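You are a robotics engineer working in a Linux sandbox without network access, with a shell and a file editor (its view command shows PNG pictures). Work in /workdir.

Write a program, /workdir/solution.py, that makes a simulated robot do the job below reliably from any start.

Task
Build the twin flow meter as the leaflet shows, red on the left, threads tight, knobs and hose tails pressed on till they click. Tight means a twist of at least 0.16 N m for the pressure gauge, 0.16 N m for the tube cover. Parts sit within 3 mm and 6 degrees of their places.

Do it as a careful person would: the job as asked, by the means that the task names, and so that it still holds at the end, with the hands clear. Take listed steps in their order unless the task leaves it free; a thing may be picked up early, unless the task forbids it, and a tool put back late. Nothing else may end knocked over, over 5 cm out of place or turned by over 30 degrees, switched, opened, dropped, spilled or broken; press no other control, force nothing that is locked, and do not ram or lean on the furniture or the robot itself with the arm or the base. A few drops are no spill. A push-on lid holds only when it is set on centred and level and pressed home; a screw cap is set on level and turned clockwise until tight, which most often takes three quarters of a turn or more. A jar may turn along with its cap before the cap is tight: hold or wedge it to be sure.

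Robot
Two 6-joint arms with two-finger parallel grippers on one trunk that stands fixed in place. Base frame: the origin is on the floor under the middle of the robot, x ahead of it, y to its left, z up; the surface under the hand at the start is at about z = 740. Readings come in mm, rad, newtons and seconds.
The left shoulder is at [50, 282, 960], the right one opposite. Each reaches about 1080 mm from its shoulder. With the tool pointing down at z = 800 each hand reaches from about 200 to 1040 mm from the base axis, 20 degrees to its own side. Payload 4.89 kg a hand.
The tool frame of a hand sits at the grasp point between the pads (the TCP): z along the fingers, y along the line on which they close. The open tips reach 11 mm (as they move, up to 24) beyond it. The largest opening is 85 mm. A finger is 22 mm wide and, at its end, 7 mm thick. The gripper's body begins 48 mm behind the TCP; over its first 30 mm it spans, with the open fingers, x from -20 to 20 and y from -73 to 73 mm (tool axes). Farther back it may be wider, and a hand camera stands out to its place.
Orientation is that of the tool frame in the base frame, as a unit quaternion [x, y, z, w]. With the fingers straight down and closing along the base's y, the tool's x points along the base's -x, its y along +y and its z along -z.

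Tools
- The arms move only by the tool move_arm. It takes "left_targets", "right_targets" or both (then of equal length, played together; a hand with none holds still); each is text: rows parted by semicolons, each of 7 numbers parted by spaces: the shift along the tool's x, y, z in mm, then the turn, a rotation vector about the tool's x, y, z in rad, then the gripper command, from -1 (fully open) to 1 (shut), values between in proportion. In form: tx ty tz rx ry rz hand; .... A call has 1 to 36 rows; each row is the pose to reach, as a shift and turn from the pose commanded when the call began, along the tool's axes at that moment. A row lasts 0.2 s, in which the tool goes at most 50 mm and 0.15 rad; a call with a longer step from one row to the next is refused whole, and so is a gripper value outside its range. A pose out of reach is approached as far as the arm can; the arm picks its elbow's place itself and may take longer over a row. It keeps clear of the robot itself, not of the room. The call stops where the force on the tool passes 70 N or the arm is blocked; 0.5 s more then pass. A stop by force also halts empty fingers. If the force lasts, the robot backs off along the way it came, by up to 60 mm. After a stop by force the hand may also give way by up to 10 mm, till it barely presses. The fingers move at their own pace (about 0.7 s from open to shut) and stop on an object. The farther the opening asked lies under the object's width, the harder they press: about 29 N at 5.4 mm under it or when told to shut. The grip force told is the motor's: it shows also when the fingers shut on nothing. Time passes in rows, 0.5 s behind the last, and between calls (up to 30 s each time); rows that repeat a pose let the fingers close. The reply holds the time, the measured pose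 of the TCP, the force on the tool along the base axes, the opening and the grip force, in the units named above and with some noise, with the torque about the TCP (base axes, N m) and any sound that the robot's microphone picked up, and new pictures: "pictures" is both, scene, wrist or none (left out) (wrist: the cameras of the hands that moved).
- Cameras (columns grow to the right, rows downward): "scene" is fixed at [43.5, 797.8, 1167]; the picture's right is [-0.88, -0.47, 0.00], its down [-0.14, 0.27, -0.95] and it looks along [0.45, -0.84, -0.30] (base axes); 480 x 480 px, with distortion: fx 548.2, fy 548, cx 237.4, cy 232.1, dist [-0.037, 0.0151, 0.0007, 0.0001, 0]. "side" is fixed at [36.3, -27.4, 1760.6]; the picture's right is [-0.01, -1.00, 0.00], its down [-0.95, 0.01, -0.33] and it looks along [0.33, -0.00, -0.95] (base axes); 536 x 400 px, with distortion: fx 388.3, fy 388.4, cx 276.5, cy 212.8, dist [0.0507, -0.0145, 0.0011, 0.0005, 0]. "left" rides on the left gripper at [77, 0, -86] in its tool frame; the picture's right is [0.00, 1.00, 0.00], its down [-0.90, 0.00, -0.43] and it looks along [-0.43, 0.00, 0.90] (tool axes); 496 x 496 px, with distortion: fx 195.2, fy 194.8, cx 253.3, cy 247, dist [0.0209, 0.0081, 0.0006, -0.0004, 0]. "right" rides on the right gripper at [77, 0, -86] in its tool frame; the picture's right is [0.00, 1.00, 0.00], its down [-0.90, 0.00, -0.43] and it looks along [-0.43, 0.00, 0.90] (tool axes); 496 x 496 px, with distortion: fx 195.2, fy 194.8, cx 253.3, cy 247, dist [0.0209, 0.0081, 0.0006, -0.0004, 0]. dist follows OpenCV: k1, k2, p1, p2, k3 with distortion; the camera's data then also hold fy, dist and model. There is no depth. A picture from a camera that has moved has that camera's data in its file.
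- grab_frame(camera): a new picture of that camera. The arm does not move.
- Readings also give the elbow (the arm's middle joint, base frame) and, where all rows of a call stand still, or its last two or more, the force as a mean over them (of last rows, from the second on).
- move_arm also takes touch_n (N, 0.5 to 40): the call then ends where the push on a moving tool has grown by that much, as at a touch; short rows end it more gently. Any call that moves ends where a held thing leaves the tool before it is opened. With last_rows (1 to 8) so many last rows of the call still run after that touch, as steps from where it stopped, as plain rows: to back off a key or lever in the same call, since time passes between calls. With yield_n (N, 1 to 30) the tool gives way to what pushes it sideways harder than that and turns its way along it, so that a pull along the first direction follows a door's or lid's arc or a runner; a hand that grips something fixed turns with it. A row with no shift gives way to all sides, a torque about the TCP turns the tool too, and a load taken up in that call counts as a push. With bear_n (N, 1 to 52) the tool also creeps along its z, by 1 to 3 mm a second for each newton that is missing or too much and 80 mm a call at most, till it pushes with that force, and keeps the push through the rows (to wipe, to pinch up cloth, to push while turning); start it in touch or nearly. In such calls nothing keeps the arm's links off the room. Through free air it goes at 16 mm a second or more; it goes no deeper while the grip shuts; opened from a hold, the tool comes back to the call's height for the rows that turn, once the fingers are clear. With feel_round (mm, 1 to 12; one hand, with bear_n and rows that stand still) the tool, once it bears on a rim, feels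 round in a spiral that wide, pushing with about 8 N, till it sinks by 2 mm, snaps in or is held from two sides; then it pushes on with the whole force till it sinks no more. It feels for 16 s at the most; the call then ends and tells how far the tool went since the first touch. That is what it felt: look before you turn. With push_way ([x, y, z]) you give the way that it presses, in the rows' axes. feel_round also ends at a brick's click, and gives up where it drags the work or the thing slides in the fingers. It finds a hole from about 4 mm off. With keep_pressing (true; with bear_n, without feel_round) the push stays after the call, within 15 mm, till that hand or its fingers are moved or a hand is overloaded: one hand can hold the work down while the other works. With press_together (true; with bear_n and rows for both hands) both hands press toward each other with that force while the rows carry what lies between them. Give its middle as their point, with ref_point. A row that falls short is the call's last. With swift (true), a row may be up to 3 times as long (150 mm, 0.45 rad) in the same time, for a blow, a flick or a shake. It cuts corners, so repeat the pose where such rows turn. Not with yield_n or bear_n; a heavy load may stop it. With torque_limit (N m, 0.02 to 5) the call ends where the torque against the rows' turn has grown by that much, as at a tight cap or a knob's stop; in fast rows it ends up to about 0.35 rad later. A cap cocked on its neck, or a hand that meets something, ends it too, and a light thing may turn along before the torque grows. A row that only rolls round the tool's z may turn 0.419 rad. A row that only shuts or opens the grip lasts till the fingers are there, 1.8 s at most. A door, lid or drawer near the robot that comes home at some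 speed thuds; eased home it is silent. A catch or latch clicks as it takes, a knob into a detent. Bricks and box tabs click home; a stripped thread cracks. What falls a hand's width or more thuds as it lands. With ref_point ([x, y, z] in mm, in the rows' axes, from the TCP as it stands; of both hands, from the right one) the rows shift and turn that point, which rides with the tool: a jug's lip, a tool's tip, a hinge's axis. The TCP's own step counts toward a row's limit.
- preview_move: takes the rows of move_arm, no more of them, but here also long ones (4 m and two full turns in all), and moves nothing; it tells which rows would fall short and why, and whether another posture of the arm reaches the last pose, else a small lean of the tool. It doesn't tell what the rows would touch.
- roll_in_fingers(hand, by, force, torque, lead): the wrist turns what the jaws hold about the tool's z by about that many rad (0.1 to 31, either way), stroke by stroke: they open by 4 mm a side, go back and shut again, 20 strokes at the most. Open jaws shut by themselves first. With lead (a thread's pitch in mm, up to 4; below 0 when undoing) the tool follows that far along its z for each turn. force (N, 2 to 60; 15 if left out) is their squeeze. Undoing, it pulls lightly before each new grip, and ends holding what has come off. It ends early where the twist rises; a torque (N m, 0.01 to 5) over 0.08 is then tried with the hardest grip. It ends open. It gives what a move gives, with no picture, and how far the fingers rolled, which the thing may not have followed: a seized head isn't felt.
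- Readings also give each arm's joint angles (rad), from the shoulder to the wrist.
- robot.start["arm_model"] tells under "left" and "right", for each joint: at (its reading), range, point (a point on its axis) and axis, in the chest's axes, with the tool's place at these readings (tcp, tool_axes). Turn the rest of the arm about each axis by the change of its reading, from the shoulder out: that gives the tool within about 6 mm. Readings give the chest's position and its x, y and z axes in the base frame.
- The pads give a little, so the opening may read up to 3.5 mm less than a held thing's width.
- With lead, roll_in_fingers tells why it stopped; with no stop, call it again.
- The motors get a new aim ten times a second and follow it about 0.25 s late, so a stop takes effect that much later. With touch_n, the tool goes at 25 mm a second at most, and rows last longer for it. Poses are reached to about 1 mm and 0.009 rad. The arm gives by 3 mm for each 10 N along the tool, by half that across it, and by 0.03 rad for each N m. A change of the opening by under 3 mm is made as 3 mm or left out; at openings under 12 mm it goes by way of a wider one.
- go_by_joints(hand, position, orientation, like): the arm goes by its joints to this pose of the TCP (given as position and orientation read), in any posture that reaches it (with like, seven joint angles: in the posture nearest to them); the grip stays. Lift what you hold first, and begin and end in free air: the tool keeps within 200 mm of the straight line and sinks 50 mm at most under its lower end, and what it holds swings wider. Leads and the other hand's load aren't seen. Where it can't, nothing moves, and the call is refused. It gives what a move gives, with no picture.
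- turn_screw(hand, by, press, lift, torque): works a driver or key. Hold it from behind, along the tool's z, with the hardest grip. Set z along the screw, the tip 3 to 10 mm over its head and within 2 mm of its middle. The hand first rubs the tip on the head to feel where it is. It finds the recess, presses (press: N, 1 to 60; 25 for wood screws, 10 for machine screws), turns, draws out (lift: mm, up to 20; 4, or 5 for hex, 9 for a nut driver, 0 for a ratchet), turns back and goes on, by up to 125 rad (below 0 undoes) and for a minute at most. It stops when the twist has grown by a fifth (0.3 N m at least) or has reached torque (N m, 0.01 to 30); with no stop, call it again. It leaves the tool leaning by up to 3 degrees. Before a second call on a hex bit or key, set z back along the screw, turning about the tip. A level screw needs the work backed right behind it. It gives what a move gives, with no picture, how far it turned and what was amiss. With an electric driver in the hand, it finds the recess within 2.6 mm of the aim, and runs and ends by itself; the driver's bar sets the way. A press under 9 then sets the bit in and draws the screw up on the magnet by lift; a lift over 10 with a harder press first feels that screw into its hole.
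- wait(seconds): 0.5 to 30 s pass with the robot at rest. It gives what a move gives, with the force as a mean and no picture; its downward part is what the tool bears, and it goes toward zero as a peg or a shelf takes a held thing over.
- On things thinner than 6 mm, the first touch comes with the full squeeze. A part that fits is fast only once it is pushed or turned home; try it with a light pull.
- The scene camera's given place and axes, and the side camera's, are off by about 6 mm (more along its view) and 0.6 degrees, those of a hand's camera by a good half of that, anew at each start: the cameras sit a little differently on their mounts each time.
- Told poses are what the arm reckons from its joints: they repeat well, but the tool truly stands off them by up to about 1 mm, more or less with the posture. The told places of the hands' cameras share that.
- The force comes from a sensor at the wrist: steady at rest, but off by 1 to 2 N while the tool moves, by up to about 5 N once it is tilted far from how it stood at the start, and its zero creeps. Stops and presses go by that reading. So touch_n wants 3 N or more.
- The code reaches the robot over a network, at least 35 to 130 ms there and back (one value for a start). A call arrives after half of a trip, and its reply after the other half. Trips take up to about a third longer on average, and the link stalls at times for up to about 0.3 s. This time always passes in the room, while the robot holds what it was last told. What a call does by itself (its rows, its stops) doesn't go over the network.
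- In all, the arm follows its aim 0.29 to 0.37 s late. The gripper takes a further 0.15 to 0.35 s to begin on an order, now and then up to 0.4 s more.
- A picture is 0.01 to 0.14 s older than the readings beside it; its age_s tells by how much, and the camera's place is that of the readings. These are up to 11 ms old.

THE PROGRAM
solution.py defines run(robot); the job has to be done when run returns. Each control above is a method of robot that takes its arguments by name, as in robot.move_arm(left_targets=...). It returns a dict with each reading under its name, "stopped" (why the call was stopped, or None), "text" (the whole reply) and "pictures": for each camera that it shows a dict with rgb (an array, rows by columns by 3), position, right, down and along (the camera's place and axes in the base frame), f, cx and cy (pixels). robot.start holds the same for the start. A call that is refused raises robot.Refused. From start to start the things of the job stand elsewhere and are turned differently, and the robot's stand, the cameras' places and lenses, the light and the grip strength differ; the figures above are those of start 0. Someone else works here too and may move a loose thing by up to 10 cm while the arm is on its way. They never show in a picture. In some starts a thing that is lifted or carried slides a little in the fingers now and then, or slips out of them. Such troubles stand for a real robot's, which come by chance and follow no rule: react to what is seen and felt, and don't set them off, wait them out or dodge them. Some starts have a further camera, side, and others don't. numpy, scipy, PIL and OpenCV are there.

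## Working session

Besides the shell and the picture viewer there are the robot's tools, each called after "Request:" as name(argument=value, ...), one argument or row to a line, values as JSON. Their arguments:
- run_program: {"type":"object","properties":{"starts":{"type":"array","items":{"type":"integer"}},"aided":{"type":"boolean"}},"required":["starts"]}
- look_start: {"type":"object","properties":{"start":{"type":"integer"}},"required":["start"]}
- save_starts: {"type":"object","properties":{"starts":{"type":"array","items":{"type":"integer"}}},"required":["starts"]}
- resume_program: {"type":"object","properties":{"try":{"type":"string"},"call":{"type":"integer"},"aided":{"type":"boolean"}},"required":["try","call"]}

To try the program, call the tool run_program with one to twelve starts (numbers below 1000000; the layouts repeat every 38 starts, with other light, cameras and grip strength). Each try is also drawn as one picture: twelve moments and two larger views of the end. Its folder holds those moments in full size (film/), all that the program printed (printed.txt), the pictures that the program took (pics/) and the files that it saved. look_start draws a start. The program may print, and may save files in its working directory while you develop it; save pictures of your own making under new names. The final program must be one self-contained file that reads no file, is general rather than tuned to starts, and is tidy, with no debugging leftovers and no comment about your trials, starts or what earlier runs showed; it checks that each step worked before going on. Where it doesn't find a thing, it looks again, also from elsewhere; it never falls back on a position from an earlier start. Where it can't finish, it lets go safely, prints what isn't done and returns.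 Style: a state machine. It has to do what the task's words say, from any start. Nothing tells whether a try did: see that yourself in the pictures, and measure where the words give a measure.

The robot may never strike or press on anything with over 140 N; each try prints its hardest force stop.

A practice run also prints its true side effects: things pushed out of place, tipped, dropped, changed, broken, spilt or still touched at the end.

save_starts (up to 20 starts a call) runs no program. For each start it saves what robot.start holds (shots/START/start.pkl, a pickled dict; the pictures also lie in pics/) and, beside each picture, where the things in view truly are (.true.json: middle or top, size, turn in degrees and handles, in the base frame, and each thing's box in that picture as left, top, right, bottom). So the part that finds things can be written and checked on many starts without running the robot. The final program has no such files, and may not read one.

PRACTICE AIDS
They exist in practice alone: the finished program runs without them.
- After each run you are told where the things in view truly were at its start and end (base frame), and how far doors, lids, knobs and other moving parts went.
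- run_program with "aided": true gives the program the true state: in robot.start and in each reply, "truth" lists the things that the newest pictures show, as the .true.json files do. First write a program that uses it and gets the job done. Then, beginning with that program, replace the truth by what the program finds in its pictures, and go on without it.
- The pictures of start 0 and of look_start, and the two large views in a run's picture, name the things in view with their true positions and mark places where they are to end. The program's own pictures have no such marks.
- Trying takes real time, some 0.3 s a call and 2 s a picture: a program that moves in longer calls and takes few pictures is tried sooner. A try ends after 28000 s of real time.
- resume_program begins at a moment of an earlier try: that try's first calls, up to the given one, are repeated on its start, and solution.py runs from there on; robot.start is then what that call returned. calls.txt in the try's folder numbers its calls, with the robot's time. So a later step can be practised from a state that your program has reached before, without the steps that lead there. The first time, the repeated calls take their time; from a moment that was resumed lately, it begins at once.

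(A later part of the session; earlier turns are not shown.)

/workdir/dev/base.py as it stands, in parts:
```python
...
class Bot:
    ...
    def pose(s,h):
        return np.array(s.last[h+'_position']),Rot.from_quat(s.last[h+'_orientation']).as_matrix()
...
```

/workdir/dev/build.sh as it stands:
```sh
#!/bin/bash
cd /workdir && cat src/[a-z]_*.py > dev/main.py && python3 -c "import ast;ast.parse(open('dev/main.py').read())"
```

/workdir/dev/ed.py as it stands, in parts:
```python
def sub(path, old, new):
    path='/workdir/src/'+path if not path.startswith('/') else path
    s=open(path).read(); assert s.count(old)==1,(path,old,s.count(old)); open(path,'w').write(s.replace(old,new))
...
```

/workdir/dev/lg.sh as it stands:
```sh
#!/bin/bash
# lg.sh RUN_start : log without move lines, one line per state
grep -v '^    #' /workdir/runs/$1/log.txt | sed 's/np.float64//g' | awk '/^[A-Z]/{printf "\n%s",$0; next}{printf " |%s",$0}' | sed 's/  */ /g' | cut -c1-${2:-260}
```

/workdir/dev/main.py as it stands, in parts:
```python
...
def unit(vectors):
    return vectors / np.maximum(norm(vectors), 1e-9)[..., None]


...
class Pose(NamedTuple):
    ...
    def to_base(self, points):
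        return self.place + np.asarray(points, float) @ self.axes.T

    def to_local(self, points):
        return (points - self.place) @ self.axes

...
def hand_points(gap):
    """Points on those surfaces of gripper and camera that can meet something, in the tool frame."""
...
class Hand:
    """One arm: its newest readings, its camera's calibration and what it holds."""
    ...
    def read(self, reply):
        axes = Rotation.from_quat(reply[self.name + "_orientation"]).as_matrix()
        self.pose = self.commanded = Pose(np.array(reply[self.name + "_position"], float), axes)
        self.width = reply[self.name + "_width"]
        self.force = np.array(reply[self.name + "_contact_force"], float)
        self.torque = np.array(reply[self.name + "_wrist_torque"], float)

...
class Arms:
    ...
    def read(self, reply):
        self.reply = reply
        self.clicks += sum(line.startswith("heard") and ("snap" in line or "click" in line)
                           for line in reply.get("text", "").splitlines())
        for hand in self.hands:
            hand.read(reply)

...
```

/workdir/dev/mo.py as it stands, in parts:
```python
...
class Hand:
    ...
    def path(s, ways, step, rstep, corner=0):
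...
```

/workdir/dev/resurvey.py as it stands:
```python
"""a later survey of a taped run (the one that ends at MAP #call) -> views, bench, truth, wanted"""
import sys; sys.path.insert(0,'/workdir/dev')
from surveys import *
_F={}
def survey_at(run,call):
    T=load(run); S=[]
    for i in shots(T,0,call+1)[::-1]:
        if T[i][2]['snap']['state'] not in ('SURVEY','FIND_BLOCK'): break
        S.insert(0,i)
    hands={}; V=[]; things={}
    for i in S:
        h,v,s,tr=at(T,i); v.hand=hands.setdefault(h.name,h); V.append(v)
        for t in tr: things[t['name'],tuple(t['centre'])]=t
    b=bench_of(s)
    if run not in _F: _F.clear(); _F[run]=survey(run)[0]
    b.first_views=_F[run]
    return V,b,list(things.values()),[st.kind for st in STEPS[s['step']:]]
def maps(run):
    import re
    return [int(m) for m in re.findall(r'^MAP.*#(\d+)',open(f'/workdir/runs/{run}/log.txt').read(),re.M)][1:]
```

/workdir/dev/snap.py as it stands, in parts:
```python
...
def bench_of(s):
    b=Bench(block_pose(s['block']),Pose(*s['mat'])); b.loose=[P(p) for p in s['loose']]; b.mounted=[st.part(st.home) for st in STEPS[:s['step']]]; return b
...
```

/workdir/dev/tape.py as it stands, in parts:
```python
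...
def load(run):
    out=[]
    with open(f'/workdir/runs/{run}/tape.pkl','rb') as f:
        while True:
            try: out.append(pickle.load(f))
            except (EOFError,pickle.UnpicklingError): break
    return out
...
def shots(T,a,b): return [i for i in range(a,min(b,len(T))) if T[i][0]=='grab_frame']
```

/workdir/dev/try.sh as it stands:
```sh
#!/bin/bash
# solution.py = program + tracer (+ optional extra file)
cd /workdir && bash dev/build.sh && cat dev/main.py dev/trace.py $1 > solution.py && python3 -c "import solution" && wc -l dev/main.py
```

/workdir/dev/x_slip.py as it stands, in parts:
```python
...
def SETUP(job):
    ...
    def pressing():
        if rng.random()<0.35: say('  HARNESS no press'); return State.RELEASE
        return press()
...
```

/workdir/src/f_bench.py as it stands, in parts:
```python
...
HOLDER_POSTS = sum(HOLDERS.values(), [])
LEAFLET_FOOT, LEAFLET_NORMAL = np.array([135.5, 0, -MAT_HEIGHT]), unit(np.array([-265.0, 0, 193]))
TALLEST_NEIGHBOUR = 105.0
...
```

View /tmp/s.png

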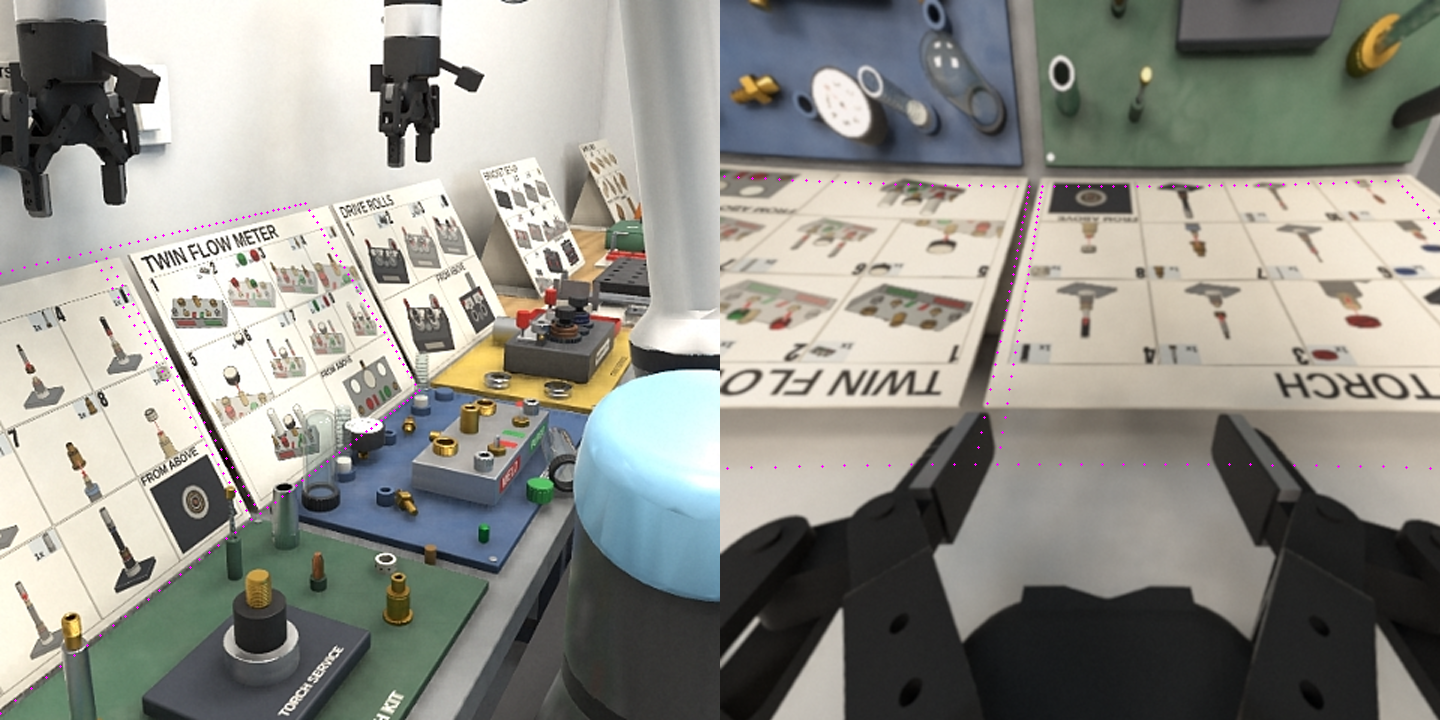

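```bash
cd /workdir; python3 - <<'E'
import cv2,json,numpy as np
j=json.load(open('shots/0/pics/000_left.json')); R=np.array([j['right'],j['down'],j['along']]); C=np.array(j['position'])
def ray(j,u,v):
    R=np.array([j['right'],j['down'],j['along']]); C=np.array(j['position'])
    x,y=cv2.undistortPoints(np.array([[[u,v]]],float),np.array([[j['f'],0,j['cx']],[0,j['fy'],j['cy']],[0,0,1]]),np.array(j['dist']))[0,0]; return C,R.T@[x,y,1]
for (u,v),z in ((((987-720)/1.5,406/1.5),1005),(((1042-720)/1.5,179/1.5),740),(((960-720)/1.5,406/1.5),1005)):
    C,d=ray(j,u,v); print(np.round(C+d*(z-C[2])/d[2]-[360,-50,0],1))
j=json.load(open('shots/0/pics/000_scene.json'))
for u,v in ((129/1.5,253/1.5),(120/1.5,257/1.5)):
    C,d=ray(j,u,v); print(np.round(C+d*(1005-C[2])/d[2]-[360,-50,0],1))
E
```

```text
[ 281.3  225.6 1005. ]
[127.7 225.6 740. ]
[ 281.3  209.  1005. ]
[ 289.9  209.2 1005. ]
[ 283.   229.9 1005. ]
```

```bash
cd /workdir; export OMP_NUM_THREADS=1 OPENBLAS_NUM_THREADS=1
python3 - <<'E'
import sys; sys.path.insert(0,'dev')
from ed import *
sub('f_bench.py',"unit(np.array([-265.0, 0, 193]))","unit(np.array([-265.0, 0, 153]))")
E
bash dev/build.sh; python3 - <<'E'
import sys; sys.path.insert(0,'dev')
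from snap import *
T=load('022_start6')
for i,hn in ((479,'right'),(494,'right'),(510,'left'),(525,'left')):
    j=max(shots(T,0,i)); s=T[j][2]['snap']; b=bench_of(s); h=Hand(hn,1 if hn=='left' else -1); h.read(T[i][2])
    pts=h.pose.to_base(hand_points(28)); print(i,round(((b.mat.to_local(pts)-LEAFLET_FOOT)@LEAFLET_NORMAL).min(),1))
E
cat dev/t_choose.py; head -c 600 /tmp/lay.txt
```

```text
479 -0.9
494 -0.6
510 -1.3
525 -1.3
"""offers / obstacles for every step of a taped layout, as if earlier steps were done"""
import sys,time; sys.path.insert(0,'/workdir/dev')
from surveys import *
class R: pass
def plan(run):
    V,b,things=survey(run); b.map_clutter(V); T=load(run); r=R(); r.start=T[0][2]; job=Job(r); job.bench=b; job.middle=b.mat.to_base((-40,0,36)); out=[]
    for st in STEPS:
        job.steps=STEPS[STEPS.index(st):]; t=time.time()
        for k in range(3):
            parts=[p for p in b.loose if p.kind is st.kind]; offers=job.offers(b,parts); cost=offers[0].cost if offers else math.inf
            ob=job.obstacles(parts,cost) if cost>EASY_GRASP else []
            if ob: out.append('[clear %s %.0f for %.0f]'%(ob[0].part.kind.name,ob[0].cost,cost)); b.loose.remove(ob[0].part); moved=ob[0].part; h=ob[0].hand; g=next(job.free_grasps(b,h,moved)); h.load=moved.held_in(g.pose); h.width=g.width; sp=min(free_spots(b,h,moved.middle),key=lambda s:s[0]); h.load=None; b.loose.append(Part(moved.kind,sp[1],sp[2][:,2])); continue
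            break
        if offers:
            g=next(job.free_grasps(b,offers[0].hand,offers[0].part)); b.loose.remove(offers[0].part)
            if cost>45: out.append('%s %s c%.0f t%.0f'%(st,g.purpose.name,cost,degrees_between(g.pose.axes[:,2],-UP)))
        else: out.append('%s NONE'%(st,))
        b.mounted.append(st.part(st.home))
    print(run,int(run.split('start')[1])%38,'; '.join(out),flush=True)
for run in sys.argv[1:]: plan(run)
013_start43 017_start196 017_start198 017_start199 017_start200 017_start201 014_start89 017_start204 014_start92 017_start207 014_start94 014_start95 014_start96 014_start97 014_start98 014_start99 016_start176 017_start215 016_start178 016_start179 016_start180 017_start219 016_start182 016_start183 017_start222 016_start185 016_start186 016_start188 013_start75
```

```bash
cd /workdir; export OMP_NUM_THREADS=1 OPENBLAS_NUM_THREADS=1
python3 - <<'E'
import glob
L={}
for p in sorted(glob.glob('runs/0[12]*_start*')):
    r=p.split('/')[-1]
    if r[:3] in ('013','014','016','017','019','021','022'): L[int(r.split('start')[1])%38]=r
print(len(L),[k for k in range(38) if k not in L]); open('/tmp/lay.txt','w').write(' '.join(L[k] for k in sorted(L)))
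E
cp dev/main.py /tmp/main_snapshot.py; time (cat /tmp/lay.txt | tr ' ' '\n' | xargs -P2 -n 5 python3 dev/t_choose.py > /tmp/choose.txt 2>&1); sort -k2 -n /tmp/choose.txt | cut -c1-330
```

```text
34 [0, 4, 7, 15]
022_start1 1 right hose tail MOVE c72 t15
021_start2 2 [clear tube cover 6 for 79]; right hose tail PASS_ON c46 t2
022_start3 3 left hose tail PASS_ON c48 t0; right hose tail MOVE c86 t15
021_start5 5 left red knob MOVE c53 t0; right hose tail PASS_ON c59 t0
022_start6 6 right hose tail PASS_ON c45 t0
019_start236 8 right green knob PASS_ON c47 t15; right hose tail MOVE c118 t15; filter MOVE c90 t40
019_start237 9 filter MOVE c151 t30
022_start10 10 right hose tail PASS_ON c62 t1; left red float MOVE c83 t0
017_start201 11 right hose tail MOVE c71 t0
021_start12 12 right hose tail PASS_ON c58 t0
022_start13 13 
019_start242 14 right hose tail MOVE c74 t15; [clear tube cover 5 for 183]; filter MOVE c97 t0
021_start16 16 right green float SEAT c52 t10
022_start17 17 right green knob MOVE c53 t0; [clear tube cover 6 for 249]
014_start94 18 right hose tail MOVE c72 t0
014_start95 19 right hose tail MOVE c73 t15
021_start20 20 left hose tail PASS_ON c55 t1; [clear flow tube 5 for 111]; right hose tail PASS_ON c83 t15; right tube cover PASS_ON c65 t15
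022_start21 21 
021_start22 22 [clear tube cover 30 for 217]
014_start99 23 right hose tail PASS_ON c45 t0
019_start252 24 right hose tail MOVE c80 t15
019_start253 25 right hose tail PASS_ON c45 t0; left red float MOVE c101 t40
022_start26 26 
019_start255 27 [clear flow tube 5 for 71]; left hose tail PASS_ON c46 t0; [clear flow tube 5 for 100]; right hose tail MOVE c81 t0; [clear tube cover 31 for 132]; right green float MOVE c81 t0; right tube cover MOVE c79 t33
016_start180 28 [clear flow tube 5 for 72]
021_start29 29 [clear flow tube 5 for 81]; right green float MOVE c89 t0
016_start182 30 left hose tail MOVE c66 t15; [clear tube cover 5 for 72]
019_start259 31 left hose tail MOVE c62 t15; [clear tube cover 95 for inf]; right hose tail MOVE c73 t0
017_start222 32 right hose tail PASS_ON c65 t15; filter MOVE c64 t0
021_start33 33 
016_start186 34 right hose tail MOVE c65 t0; filter SEAT c52 t10
019_start263 35 [clear tube cover 28 for 96]
019_start264 36 left hose tail MOVE c70 t0; [clear tube cover 69 for 286]; right hose tail MOVE c72 t0
019_start265 37 left hose tail MOVE c71 t15; right hose tail MOVE c80 t15; right green float SEAT c61 t10
real	7m53.723s
user	13m25.025s
sys	0m3.159s
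```

```bash
cd /workdir; sed -i 's/rng.random()<0.35/rng.random()<0.5/' dev/x_slip.py; bash dev/try.sh dev/x_slip.py
```

```text
2118 dev/main.py
```

Request:
run_program(
  starts=[0,4,7,15,18,19,23,30],
  aided=true,
)

```text
start 0: the program ran to its end; ended at 699 s after 511 calls; force stops 0; side effects: none; picture: runs/023_start0/film.png
truly, at the start (base frame, mm): sintered filter middle [298.0, 166.0, 749.0], turned -59.0 degrees; flow tube middle [448.0, 60.0, 792.0], turned -90.0 degrees; flow tube middle [448.0, -160.0, 792.0], turned -90.0 degrees; green float middle [262.0, 120.0, 759.0], turned -111.0 degrees; pressure gauge middle [451.0, 4.0, 771.0], turned -7.0 degrees; tube cover middle [440.0, 125.0, 801.0], turned -90.0 degrees; red valve knob middle [317.0, -209.0, 759.0], turned -118.0 degrees; hose tail middle [354.0, 96.0, 758.0], turned 136.0 degrees; tube cover middle [235.0, -68.0, 768.0], turned 26.0 degrees; green valve knob middle [238.0, 8.0, 759.0], turned 107.0 degrees; hose tail middle [437.0, -96.0, 758.0], turned -70.0 degrees; room light switch middle [686.0, 270.0, 1148.0], turned to 8.0 degrees (shut -8.0, open 8.0); light wall switch middle [686.0, 70.0, 1148.0], turned to 8.0 degrees (shut -8.0, open 8.0); torch leaflet middle [592.0, 385.0, 873.0], turned -90.0 degrees; wire liner middle [440.0, 280.0, 794.0], turned -90.0 degrees; flow meter leaflet middle [592.0, -50.0, 873.0], turned -90.0 degrees
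truly, at the end (base frame, mm): flow tube middle [345.0, 15.0, 828.0], turned -106.0 degrees; red float middle [336.0, -2.0, 795.0], turned -108.0 degrees; flow tube middle [343.0, -117.0, 828.0], turned -75.0 degrees; green float middle [262.0, 120.0, 759.0], turned -111.0 degrees; pressure gauge middle [340.0, -51.0, 827.0], turned -15.0 degrees; tube cover middle [440.0, 125.0, 801.0], turned -90.0 degrees; red valve knob middle [292.0, -5.0, 803.0], turned -88.0 degrees; hose tail middle [292.0, -138.0, 811.0], turned -134.0 degrees; tube cover middle [235.0, -68.0, 768.0], turned 26.0 degrees; green valve knob middle [292.0, -95.0, 803.0], turned 137.0 degrees; hose tail middle [292.0, 38.0, 811.0], turned -120.0 degrees; retaining knob middle [323.0, -423.0, 836.0], turned -90.0 degrees; retaining knob middle [323.0, -507.0, 836.0], turned -90.0 degrees; wire drive leaflet middle [592.0, -485.0, 873.0], turned -90.0 degrees; rusty drive roll middle [323.0, -423.0, 815.0], turned -90.0 degrees; torch neck middle [400.0, 500.0, 805.0], turned -90.0 degrees
truly, parts that move: room light switch turns from -8 (shut) to 8 (open) degrees: 8 at the start, 8 to 8 on the way, 8 at the end; light wall switch turns from -8 (shut) to 8 (open) degrees: 8 at the start, 8 to 8 on the way, 8 at the end
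seat: harness let go
check: the left red float is not in its seat
pick: the fingers met something on the way in
pick: the fingers met something on the way in
pick: the fingers met something on the way in
pick: the fingers met something on the way in
pick: the fingers met something on the way in
pick: the fingers met something on the way in
pick: the fingers met something on the way in
pick: the fingers met something on the way in
pick: the fingers met something on the way in
Not done: left red float, right green float, left tube cover, right tube cover

start 4: the program ran to its end; ended at 1053 s after 827 calls; force stops 0; side effects: none; picture: runs/023_start4/film.png
truly, at the start (base frame, mm): sintered filter middle [359.0, 172.0, 759.0], turned -92.0 degrees; flow tube middle [498.0, 110.0, 792.0], turned -90.0 degrees; red float middle [345.0, -133.0, 759.0], turned 160.0 degrees; flow tube middle [498.0, -110.0, 792.0], turned -90.0 degrees; green float middle [452.0, 214.0, 749.0], turned 132.0 degrees; pressure gauge middle [492.0, -24.0, 771.0], turned 163.0 degrees; tube cover middle [306.0, 193.0, 768.0], turned -104.0 degrees; red valve knob middle [271.0, -196.0, 749.0], turned -173.0 degrees; hose tail middle [452.0, 163.0, 758.0], turned 109.0 degrees; tube cover middle [490.0, -175.0, 801.0], turned -90.0 degrees; green valve knob middle [275.0, 72.0, 754.0], turned -74.0 degrees; hose tail middle [399.0, -159.0, 758.0], turned 62.0 degrees; room light switch middle [736.0, 320.0, 1148.0], turned to 8.0 degrees (shut -8.0, open 8.0); torch leaflet middle [642.0, 435.0, 873.0], turned -90.0 degrees; wire liner middle [490.0, 330.0, 794.0], turned -90.0 degrees; light wall switch middle [736.0, 120.0, 1148.0], turned to 8.0 degrees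 (shut -8.0, open 8.0)
truly, at the end (base frame, mm): flow tube middle [395.0, 66.0, 828.0], turned -88.0 degrees; red float middle [389.0, 30.0, 791.0], turned -96.0 degrees; flow tube middle [394.0, -66.0, 828.0], turned -76.0 degrees; green float middle [393.0, -66.0, 817.0], turned -14.0 degrees; pressure gauge middle [391.0, 0.0, 827.0], turned 162.0 degrees; tube cover middle [394.0, -66.0, 838.0], turned 40.0 degrees; red valve knob middle [343.0, 45.0, 803.0], turned -133.0 degrees; hose tail middle [342.0, -88.0, 811.0], turned 114.0 degrees; tube cover middle [395.0, 66.0, 838.0], turned -51.0 degrees; green valve knob middle [342.0, -45.0, 803.0], turned -8.0 degrees; hose tail middle [343.0, 88.0, 811.0], turned -104.0 degrees; retaining knob middle [373.0, -457.0, 836.0], turned -90.0 degrees; retaining knob middle [373.0, -373.0, 836.0], turned -90.0 degrees; torch leaflet middle [642.0, 435.0, 873.0], turned -90.0 degrees; wire drive leaflet middle [642.0, -435.0, 873.0], turned -90.0 degrees; burnt drive roll middle [373.0, -457.0, 815.0], turned -90.0 degrees
truly, parts that move: room light switch turns from -8 (shut) to 8 (open) degrees: 8 at the start, 8 to 8 on the way, 8 at the end; light wall switch turns from -8 (shut) to 8 (open) degrees: 8 at the start, 8 to 8 on the way, 8 at the end
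seat: harness let go
seat: harness let go
check: the left red float is not in its seat
inspect: the red float is not where it was
choose: found no red float that can be taken
inspect: the red float is not where it was
choose: found no red float that can be taken
choose: found no red float that can be taken
seat: harness let go
The flow meter is built.

start 7: the program ran to its end; ended at 666 s after 566 calls; force stops 0; side effects: none; picture: runs/023_start7/film.png
truly, at the start (base frame, mm): sintered filter middle [344.0, 146.0, 759.0], turned 41.0 degrees; flow tube middle [448.0, 110.0, 792.0], turned -90.0 degrees; red float middle [247.0, 11.0, 759.0], turned -143.0 degrees; flow tube middle [448.0, -110.0, 792.0], turned -90.0 degrees; green float middle [468.0, -47.0, 759.0], turned -94.0 degrees; pressure gauge middle [445.0, 0.0, 775.0], turned -90.0 degrees; tube cover middle [440.0, 175.0, 801.0], turned -90.0 degrees; red valve knob middle [219.0, -139.0, 749.0], turned 23.0 degrees; hose tail middle [380.0, 143.0, 775.0], turned -90.0 degrees; tube cover middle [440.0, -175.0, 801.0], turned -90.0 degrees; green valve knob middle [253.0, 235.0, 759.0], turned -98.0 degrees; hose tail middle [353.0, -153.0, 758.0], turned 159.0 degrees; light wall switch middle [686.0, 120.0, 1148.0], turned to 8.0 degrees (shut -8.0, open 8.0); room light switch middle [686.0, 320.0, 1148.0], turned to 8.0 degrees (shut -8.0, open 8.0); push-on nozzle middle [430.0, 260.0, 780.0], turned -90.0 degrees; flow meter leaflet middle [592.0, 0.0, 873.0], turned -90.0 degrees
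truly, at the end (base frame, mm): sintered filter middle [339.0, -1.0, 795.0], turned 38.0 degrees; flow tube middle [345.0, 65.0, 828.0], turned -102.0 degrees; red float middle [344.0, 66.0, 817.0], turned -122.0 degrees; flow tube middle [343.0, -67.0, 828.0], turned -75.0 degrees; green float middle [490.0, -118.0, 745.0], turned 0.0 degrees; pressure gauge middle [340.0, -1.0, 827.0], turned -82.0 degrees; tube cover middle [343.0, -67.0, 838.0], turned -110.0 degrees; red valve knob middle [292.0, 45.0, 803.0], turned 83.0 degrees; hose tail middle [293.0, 88.0, 811.0], turned -105.0 degrees; tube cover middle [344.0, 65.0, 838.0], turned -59.0 degrees; green valve knob middle [291.0, -45.0, 803.0], turned -99.0 degrees; hose tail middle [290.0, -88.0, 811.0], turned -120.0 degrees; retaining knob middle [323.0, -457.0, 836.0], turned -90.0 degrees; retaining knob middle [323.0, -373.0, 836.0], turned -90.0 degrees; torch leaflet middle [592.0, 435.0, 873.0], turned -90.0 degrees; wire drive leaflet middle [592.0, -435.0, 873.0], turned -90.0 degrees
truly, parts that move: light wall switch turns from -8 (shut) to 8 (open) degrees: 8 at the start, 8 to 8 on the way, 8 at the end; room light switch turns from -8 (shut) to 8 (open) degrees: 8 at the start, 8 to 8 on the way, 8 at the end
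seat: harness let go
choose: found no green float that can be taken
choose: found no green float that can be taken
seat: harness let go
The flow meter is built.

start 15: the program ran to its end; ended at 679 s after 495 calls; force stops 0; side effects: none; picture: runs/023_start15/film.png
truly, at the start (base frame, mm): sintered filter middle [315.0, 68.0, 749.0], turned -72.0 degrees; flow tube middle [548.0, 160.0, 792.0], turned -90.0 degrees; red float middle [399.0, -162.0, 749.0], turned -91.0 degrees; flow tube middle [548.0, -60.0, 792.0], turned -90.0 degrees; green float middle [469.0, 241.0, 759.0], turned -146.0 degrees; pressure gauge middle [535.0, 99.0, 771.0], turned -62.0 degrees; tube cover middle [361.0, 295.0, 768.0], turned 151.0 degrees; red valve knob middle [328.0, -170.0, 754.0], turned -105.0 degrees; hose tail middle [411.0, 190.0, 758.0], turned 30.0 degrees; tube cover middle [540.0, -125.0, 801.0], turned -90.0 degrees; green valve knob middle [335.0, 207.0, 759.0], turned -16.0 degrees; hose tail middle [461.0, -118.0, 758.0], turned 1.0 degrees; light wall switch middle [786.0, 170.0, 1148.0], turned to 8.0 degrees (shut -8.0, open 8.0); retaining knob middle [423.0, -323.0, 836.0], turned -90.0 degrees; new drive roll middle [490.0, -211.0, 757.0], turned -56.0 degrees; rusty drive roll middle [423.0, -323.0, 815.0], turned -90.0 degrees
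truly, at the end (base frame, mm): sintered filter middle [440.0, 50.0, 795.0], turned -99.0 degrees; flow tube middle [445.0, 115.0, 828.0], turned -90.0 degrees; red float middle [445.0, 116.0, 817.0], turned -66.0 degrees; flow tube middle [444.0, -16.0, 828.0], turned -93.0 degrees; green float middle [444.0, -17.0, 817.0], turned 177.0 degrees; pressure gauge middle [440.0, 49.0, 827.0], turned -67.0 degrees; tube cover middle [444.0, -17.0, 838.0], turned -82.0 degrees; red valve knob middle [393.0, 95.0, 803.0], turned -93.0 degrees; hose tail middle [392.0, -38.0, 811.0], turned 105.0 degrees; tube cover middle [445.0, 115.0, 838.0], turned -45.0 degrees; green valve knob middle [392.0, 5.0, 803.0], turned -46.0 degrees; hose tail middle [393.0, 138.0, 811.0], turned -90.0 degrees; retaining knob middle [423.0, -407.0, 836.0], turned -90.0 degrees; wire liner middle [540.0, 380.0, 794.0], turned -90.0 degrees; torch leaflet middle [692.0, 485.0, 873.0], turned -90.0 degrees; burnt drive roll middle [423.0, -407.0, 815.0], turned -90.0 degrees
truly, parts that move: light wall switch turns from -8 (shut) to 8 (open) degrees: 8 at the start, 8 to 8 on the way, 8 at the end
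seat: harness let go
The flow meter is built.

start 18: the program ran to its end; ended at 1102 s after 827 calls; force stops 0; side effects: none; picture: runs/023_start18/film.png
truly, at the start (base frame, mm): sintered filter middle [448.0, -148.0, 759.0], turned 116.0 degrees; flow tube middle [498.0, 110.0, 792.0], turned -90.0 degrees; red float middle [349.0, 124.0, 759.0], turned -170.0 degrees; flow tube middle [498.0, -110.0, 792.0], turned -90.0 degrees; green float middle [281.0, 222.0, 749.0], turned 82.0 degrees; pressure gauge middle [495.0, 0.0, 775.0], turned -90.0 degrees; tube cover middle [360.0, 165.0, 769.0], turned -159.0 degrees; red valve knob middle [315.0, -193.0, 759.0], turned 120.0 degrees; hose tail middle [455.0, 163.0, 758.0], turned -85.0 degrees; tube cover middle [490.0, -175.0, 801.0], turned -90.0 degrees; green valve knob middle [276.0, 131.0, 755.0], turned 165.0 degrees; hose tail middle [402.0, -160.0, 758.0], turned -110.0 degrees; light wall switch middle [736.0, 120.0, 1148.0], turned to 8.0 degrees (shut -8.0, open 8.0); room light switch middle [736.0, 320.0, 1148.0], turned to 8.0 degrees (shut -8.0, open 8.0); wire drive leaflet middle [642.0, -435.0, 873.0], turned -90.0 degrees; push-on nozzle middle [480.0, 260.0, 780.0], turned -90.0 degrees
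truly, at the end (base frame, mm): flow tube middle [394.0, -65.0, 828.0], turned 94.0 degrees; red float middle [395.0, 66.0, 817.0], turned 157.0 degrees; flow tube middle [393.0, 66.0, 828.0], turned -142.0 degrees; green float middle [395.0, -66.0, 817.0], turned 76.0 degrees; pressure gauge middle [390.0, 0.0, 827.0], turned -65.0 degrees; tube cover middle [394.0, -66.0, 838.0], turned 175.0 degrees; red valve knob middle [342.0, 45.0, 803.0], turned 120.0 degrees; hose tail middle [342.0, -88.0, 811.0], turned -60.0 degrees; tube cover middle [394.0, 66.0, 838.0], turned -49.0 degrees; green valve knob middle [342.0, -45.0, 803.0], turned -138.0 degrees; hose tail middle [342.0, 88.0, 811.0], turned -104.0 degrees; retaining knob middle [373.0, -457.0, 836.0], turned -90.0 degrees; retaining knob middle [373.0, -373.0, 836.0], turned -90.0 degrees; torch leaflet middle [642.0, 435.0, 873.0], turned -90.0 degrees; wire drive leaflet middle [642.0, -435.0, 873.0], turned -90.0 degrees; burnt drive roll middle [373.0, -457.0, 815.0], turned -90.0 degrees
truly, parts that move: light wall switch turns from -8 (shut) to 8 (open) degrees: 8 at the start, 8 to 8 on the way, 8 at the end; room light switch turns from -8 (shut) to 8 (open) degrees: 8 at the start, 8 to 8 on the way, 8 at the end
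hand_over: harness let go
pick: the fingers did not shut on the hose tail
seat: harness let go
check: the gauge is not in its seat
seat: harness let go
check: the left flow tube is not in its seat
seat: the left flow tube did not go in
choose: found no flow tube that can be taken
hand_over: harness let go
The flow meter is built.

start 19: the program ran to its end; ended at 918 s after 703 calls; force stops 0; side effects: none; picture: runs/023_start19/film.png
truly, at the start (base frame, mm): sintered filter middle [451.0, -180.0, 759.0], turned 107.0 degrees; flow tube middle [598.0, 60.0, 792.0], turned -90.0 degrees; red float middle [371.0, -42.0, 745.0], turned 89.0 degrees; flow tube middle [598.0, -160.0, 792.0], turned -90.0 degrees; green float middle [370.0, 158.0, 745.0], turned 83.0 degrees; pressure gauge middle [587.0, 2.0, 771.0], turned 102.0 degrees; tube cover middle [590.0, 125.0, 801.0], turned -90.0 degrees; red valve knob middle [396.0, -233.0, 759.0], turned 129.0 degrees; hose tail middle [431.0, 109.0, 758.0], turned -18.0 degrees; tube cover middle [565.0, -253.0, 769.0], turned -68.0 degrees; green valve knob middle [372.0, 22.0, 754.0], turned -58.0 degrees; hose tail middle [503.0, -197.0, 758.0], turned -110.0 degrees; retaining knob middle [473.0, -423.0, 836.0], turned -90.0 degrees; push-on nozzle middle [580.0, 210.0, 780.0], turned -90.0 degrees; wire drive leaflet middle [742.0, -485.0, 873.0], turned -90.0 degrees; retaining knob middle [473.0, -507.0, 836.0], turned -90.0 degrees
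truly, at the end (base frame, mm): sintered filter middle [490.0, -51.0, 795.0], turned 116.0 degrees; flow tube middle [492.0, -118.0, 828.0], turned -62.0 degrees; red float middle [495.0, 15.0, 817.0], turned -120.0 degrees; flow tube middle [494.0, 15.0, 828.0], turned -75.0 degrees; green float middle [493.0, -119.0, 817.0], turned 10.0 degrees; pressure gauge middle [489.0, -51.0, 827.0], turned 92.0 degrees; tube cover middle [495.0, 15.0, 838.0], turned -101.0 degrees; red valve knob middle [442.0, -5.0, 803.0], turned 160.0 degrees; hose tail middle [443.0, 38.0, 811.0], turned 104.0 degrees; tube cover middle [492.0, -117.0, 838.0], turned -126.0 degrees; green valve knob middle [441.0, -95.0, 803.0], turned -124.0 degrees; hose tail middle [440.0, -138.0, 811.0], turned -121.0 degrees; retaining knob middle [473.0, -423.0, 836.0], turned -90.0 degrees; retaining knob middle [473.0, -507.0, 836.0], turned -90.0 degrees; rusty drive roll middle [473.0, -423.0, 815.0], turned -90.0 degrees; wire drive leaflet middle [742.0, -485.0, 873.0], turned -90.0 degrees
hand_over: harness let go
check: the left hose tail is not in its seat
seat: harness let go
seat: harness let go
The flow meter is built.

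start 23: the program ran to its end; ended at 898 s after 680 calls; force stops 0; side effects: none; picture: runs/023_start23/film.png
truly, at the start (base frame, mm): sintered filter middle [296.0, -133.0, 759.0], turned 130.0 degrees; flow tube middle [448.0, 110.0, 792.0], turned -90.0 degrees; red float middle [221.0, 10.0, 745.0], turned 89.0 degrees; flow tube middle [448.0, -110.0, 792.0], turned -90.0 degrees; green float middle [222.0, -88.0, 749.0], turned 161.0 degrees; pressure gauge middle [435.0, -24.0, 771.0], turned 10.0 degrees; tube cover middle [440.0, 175.0, 801.0], turned -90.0 degrees; red valve knob middle [240.0, -158.0, 759.0], turned -60.0 degrees; hose tail middle [380.0, 143.0, 775.0], turned -90.0 degrees; tube cover middle [440.0, -175.0, 801.0], turned -90.0 degrees; green valve knob middle [248.0, 220.0, 754.0], turned -64.0 degrees; hose tail middle [346.0, -147.0, 758.0], turned -128.0 degrees; light wall switch middle [686.0, 120.0, 1148.0], turned to 8.0 degrees (shut -8.0, open 8.0); room light switch middle [686.0, 320.0, 1148.0], turned to 8.0 degrees (shut -8.0, open 8.0); retaining knob middle [323.0, -373.0, 836.0], turned -90.0 degrees; wire drive leaflet middle [592.0, -435.0, 873.0], turned -90.0 degrees
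truly, at the end (base frame, mm): sintered filter middle [340.0, 0.0, 795.0], turned 167.0 degrees; flow tube middle [343.0, -66.0, 828.0], turned -124.0 degrees; red float middle [344.0, 65.0, 817.0], turned -144.0 degrees; flow tube middle [343.0, 65.0, 828.0], turned -75.0 degrees; green float middle [344.0, -66.0, 817.0], turned 155.0 degrees; pressure gauge middle [339.0, 0.0, 827.0], turned -61.0 degrees; tube cover middle [343.0, -66.0, 838.0], turned -105.0 degrees; red valve knob middle [291.0, 45.0, 803.0], turned 2.0 degrees; hose tail middle [291.0, 88.0, 811.0], turned -105.0 degrees; tube cover middle [343.0, 66.0, 838.0], turned -50.0 degrees; green valve knob middle [291.0, -45.0, 803.0], turned -83.0 degrees; hose tail middle [291.0, -88.0, 811.0], turned -76.0 degrees; retaining knob middle [323.0, -457.0, 836.0], turned -90.0 degrees; retaining knob middle [323.0, -373.0, 836.0], turned -90.0 degrees; wire drive leaflet middle [592.0, -435.0, 873.0], turned -90.0 degrees; burnt drive roll middle [323.0, -457.0, 815.0], turned -90.0 degrees
truly, parts that move: light wall switch turns from -8 (shut) to 8 (open) degrees: 8 at the start, 8 to 8 on the way, 8 at the end; room light switch turns from -8 (shut) to 8 (open) degrees: 8 at the start, 8 to 8 on the way, 8 at the end
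hand_over: harness let go
inspect: the gauge is not where it was
seat: harness let go
hand_over: harness let go
The flow meter is built.

start 30: the program ran to its end; ended at 729 s after 585 calls; force stops 0; side effects: none; picture: runs/023_start30/film.png
truly, at the start (base frame, mm): sintered filter middle [501.0, -161.0, 759.0], turned 68.0 degrees; flow tube middle [498.0, 10.0, 792.0], turned -90.0 degrees; red float middle [340.0, -248.0, 759.0], turned 31.0 degrees; flow tube middle [498.0, -210.0, 792.0], turned -90.0 degrees; pressure gauge middle [495.0, -100.0, 775.0], turned -90.0 degrees; tube cover middle [422.0, 92.0, 768.0], turned -58.0 degrees; red valve knob middle [287.0, -209.0, 759.0], turned 25.0 degrees; hose tail middle [485.0, -32.0, 758.0], turned -2.0 degrees; tube cover middle [490.0, -275.0, 801.0], turned -90.0 degrees; green valve knob middle [324.0, 66.0, 759.0], turned -61.0 degrees; hose tail middle [429.0, -301.0, 758.0], turned -121.0 degrees; light wall switch middle [736.0, 20.0, 1148.0], turned to 8.0 degrees (shut -8.0, open 8.0); flow meter leaflet middle [642.0, -100.0, 873.0], turned -90.0 degrees; wire drive leaflet middle [642.0, -535.0, 873.0], turned -90.0 degrees; push-on nozzle middle [480.0, 160.0, 780.0], turned -90.0 degrees; room light switch middle [736.0, 220.0, 1148.0], turned to 8.0 degrees (shut -8.0, open 8.0)
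truly, at the end (base frame, mm): sintered filter middle [390.0, -101.0, 795.0], turned 86.0 degrees; flow tube middle [394.0, -166.0, 828.0], turned -104.0 degrees; red float middle [395.0, -33.0, 817.0], turned 62.0 degrees; flow tube middle [395.0, -34.0, 828.0], turned -72.0 degrees; green float middle [393.0, -166.0, 817.0], turned -25.0 degrees; pressure gauge middle [391.0, -100.0, 827.0], turned -81.0 degrees; tube cover middle [394.0, -166.0, 838.0], turned 92.0 degrees; red valve knob middle [343.0, -55.0, 803.0], turned 85.0 degrees; hose tail middle [343.0, -12.0, 811.0], turned 45.0 degrees; tube cover middle [395.0, -34.0, 838.0], turned -55.0 degrees; green valve knob middle [342.0, -145.0, 803.0], turned -77.0 degrees; hose tail middle [342.0, -188.0, 811.0], turned -134.0 degrees; retaining knob middle [373.0, -473.0, 836.0], turned -90.0 degrees; torch neck middle [450.0, 450.0, 805.0], turned -90.0 degrees; rusty drive roll middle [373.0, -473.0, 815.0], turned -90.0 degrees; neck sleeve middle [495.0, 510.0, 784.0], turned -90.0 degrees
truly, parts that move: light wall switch turns from -8 (shut) to 8 (open) degrees: 8 at the start, 8 to 8 on the way, 8 at the end; room light switch turns from -8 (shut) to 8 (open) degrees: 8 at the start, 8 to 8 on the way, 8 at the end
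pick: the part slipped out of the fingers
hand_over: harness let go
seat: harness let go
The flow meter is built.
```

```bash
cd /workdir; grep -h -A4 "^PUSH" runs/023_*/log.txt | grep "36.0" | sed 's/.*w0.0//; s/stopped in.*//' | sed 's/F\[.*\] Tz[-0-9.]*//' | sort | uniq -c; bash dev/lg.sh 023_start18 250 | grep -v "^RECOVER\|^FIND_BLOCK\|^SURVEY" | grep -B3 -A3 "did not shut\|did not go in\|found no" | cut -c1-250; bash dev/lg.sh 023_start7 250 | grep "^MAP right green"; grep -h DROP runs/023_start{0,4,7}/log.txt
```

```text
     11   {'touch_n': 36.0} heard: snap 
MAP right hose tail #241 t286 pic75 left | block [369.2, 0.5, 785.5, 0.0] found [('gauge', [125.0, 0.0, -11.0], 0, 0.76), ('tube cover', [-10.0, 166.0, -16.0], 90, 0.73), ('tube cover', [120.0, -176.0, 16.0], 0, 0.34), ('flow tube', [128.0, -110.0, 7
CHOOSE right hose tail #241 t286 pic75 left | chose right MOVE c58 tilt15 w17+10 [44.0, -182.0, -27.0]
INSPECT right hose tail #243 t302 pic75 right | seen q0.76 err[-0.3, 0.8, 0.2] lean 90/90 MOVE c57 tilt15 w17+10
PICK right hose tail #252 t308 pic78 right | TROUBLE the fingers did not shut on the hose tail
MAP right hose tail #286 t338 pic96 right | block [369.2, 0.6, 785.5, 0.0] found [('gauge', [125.0, -0.0, -11.0], 0, 0.71), ('tube cover', [-10.0, 165.0, -17.0], 90, 0.7), ('tube cover', [120.0, -176.0, 16.0], 0, 0.36), ('flow tube', [128.0, -110.0, 
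CHOOSE right hose tail #286 t338 pic96 right | chose right PASS_ON c30 tilt0 w17+10 [24.0, -167.0, -27.0]
INSPECT right hose tail #288 t352 pic96 right | seen q0.77 err[0.1, 0.1, 0.2] lean 90/90 PASS_ON c29 tilt0 w17+10
--
CHOOSE left flow tube #529 t663 pic170 left | chose right SEAT c4 tilt0 w18+10 [128.0, -110.0, 7.0]
INSPECT left flow tube #531 t696 pic170 right | seen q0.73 err[-0.4, 0.6, 0.0] lean 0/0 SEAT c3 tilt0 w18+10
PICK left flow tube #540 t701 pic173 right
SEAT left flow tube #544 t708 pic173 right | block [369.3, 0.5, 0.3] q0.86 | load err[0.1, 1.0, -1.4] lean 0/1 | TROUBLE the left flow tube did not go in
SEAT left flow tube #551 t718 pic174 right | block [369.5, 0.4, 0.4] q0.90 | load err[0.6, -0.5, -0.6] lean 0/2
RELEASE left flow tube #561 t736 pic175 right
CHECK left flow tube #563 t738 pic175 right | block [369.5, 0.5, 0.4] q0.89 | seated True err[-0.8, 0.6, 0.0] lean 0/0
CHOOSE right flow tube #565 t740 pic176 right | TROUBLE found no flow tube that can be taken
MAP right flow tube #594 t766 pic194 right | block [370.6, 1.0, 785.5, 0.4] found [('tube cover', [-10.0, 166.0, -17.0], 90, 0.72), ('tube cover', [121.0, -176.0, 16.0], 0, 0.34), ('flow tube', [95.0, 65.0, -27.0], 90, 0.76), ('red float', [-21.0, 12
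CHOOSE right flow tube #594 t766 pic194 right | chose right PASS_ON c32 tilt0 w18+10 [95.0, 65.0, -27.0]
INSPECT right flow tube #596 t775 pic194 right | seen q0.75 err[-1.0, 1.4, -0.5] lean 90/90 PASS_ON c31 tilt0 w18+10
MAP right green float #370 t423 pic98 right | block [320.0, -0.9, 785.5, -1.2] found [('tube cover', [120.0, 174.0, 16.0], 0, 0.37), ('tube cover', [120.0, -175.0, 16.0], 0, 0.37), ('green float', [170.0, -118.0, -41.0], 90, 0.86)]
MAP right green float #399 t447 pic116 right | block [319.8, -0.4, 785.5, -1.1] found [('tube cover', [121.0, -174.0, 16.0], 0, 0.41), ('tube cover', [120.0, 174.0, 16.0], 0, 0.38), ('green float', [170.0, -118.0, -41.0], 90, 0.8)]
  DROP red float [-15.0, 66.0, 150.0] lean 0
  DROP gauge [82.0, -25.0, 146.0] lean 0
  DROP red float [-16.0, 67.0, 150.0] lean 0
  DROP green float [43.0, 214.0, 150.0] lean 0
  DROP green float [109.0, -46.0, 150.0] lean 0
  DROP tube cover [-16.0, 65.0, 185.0] lean 0
```

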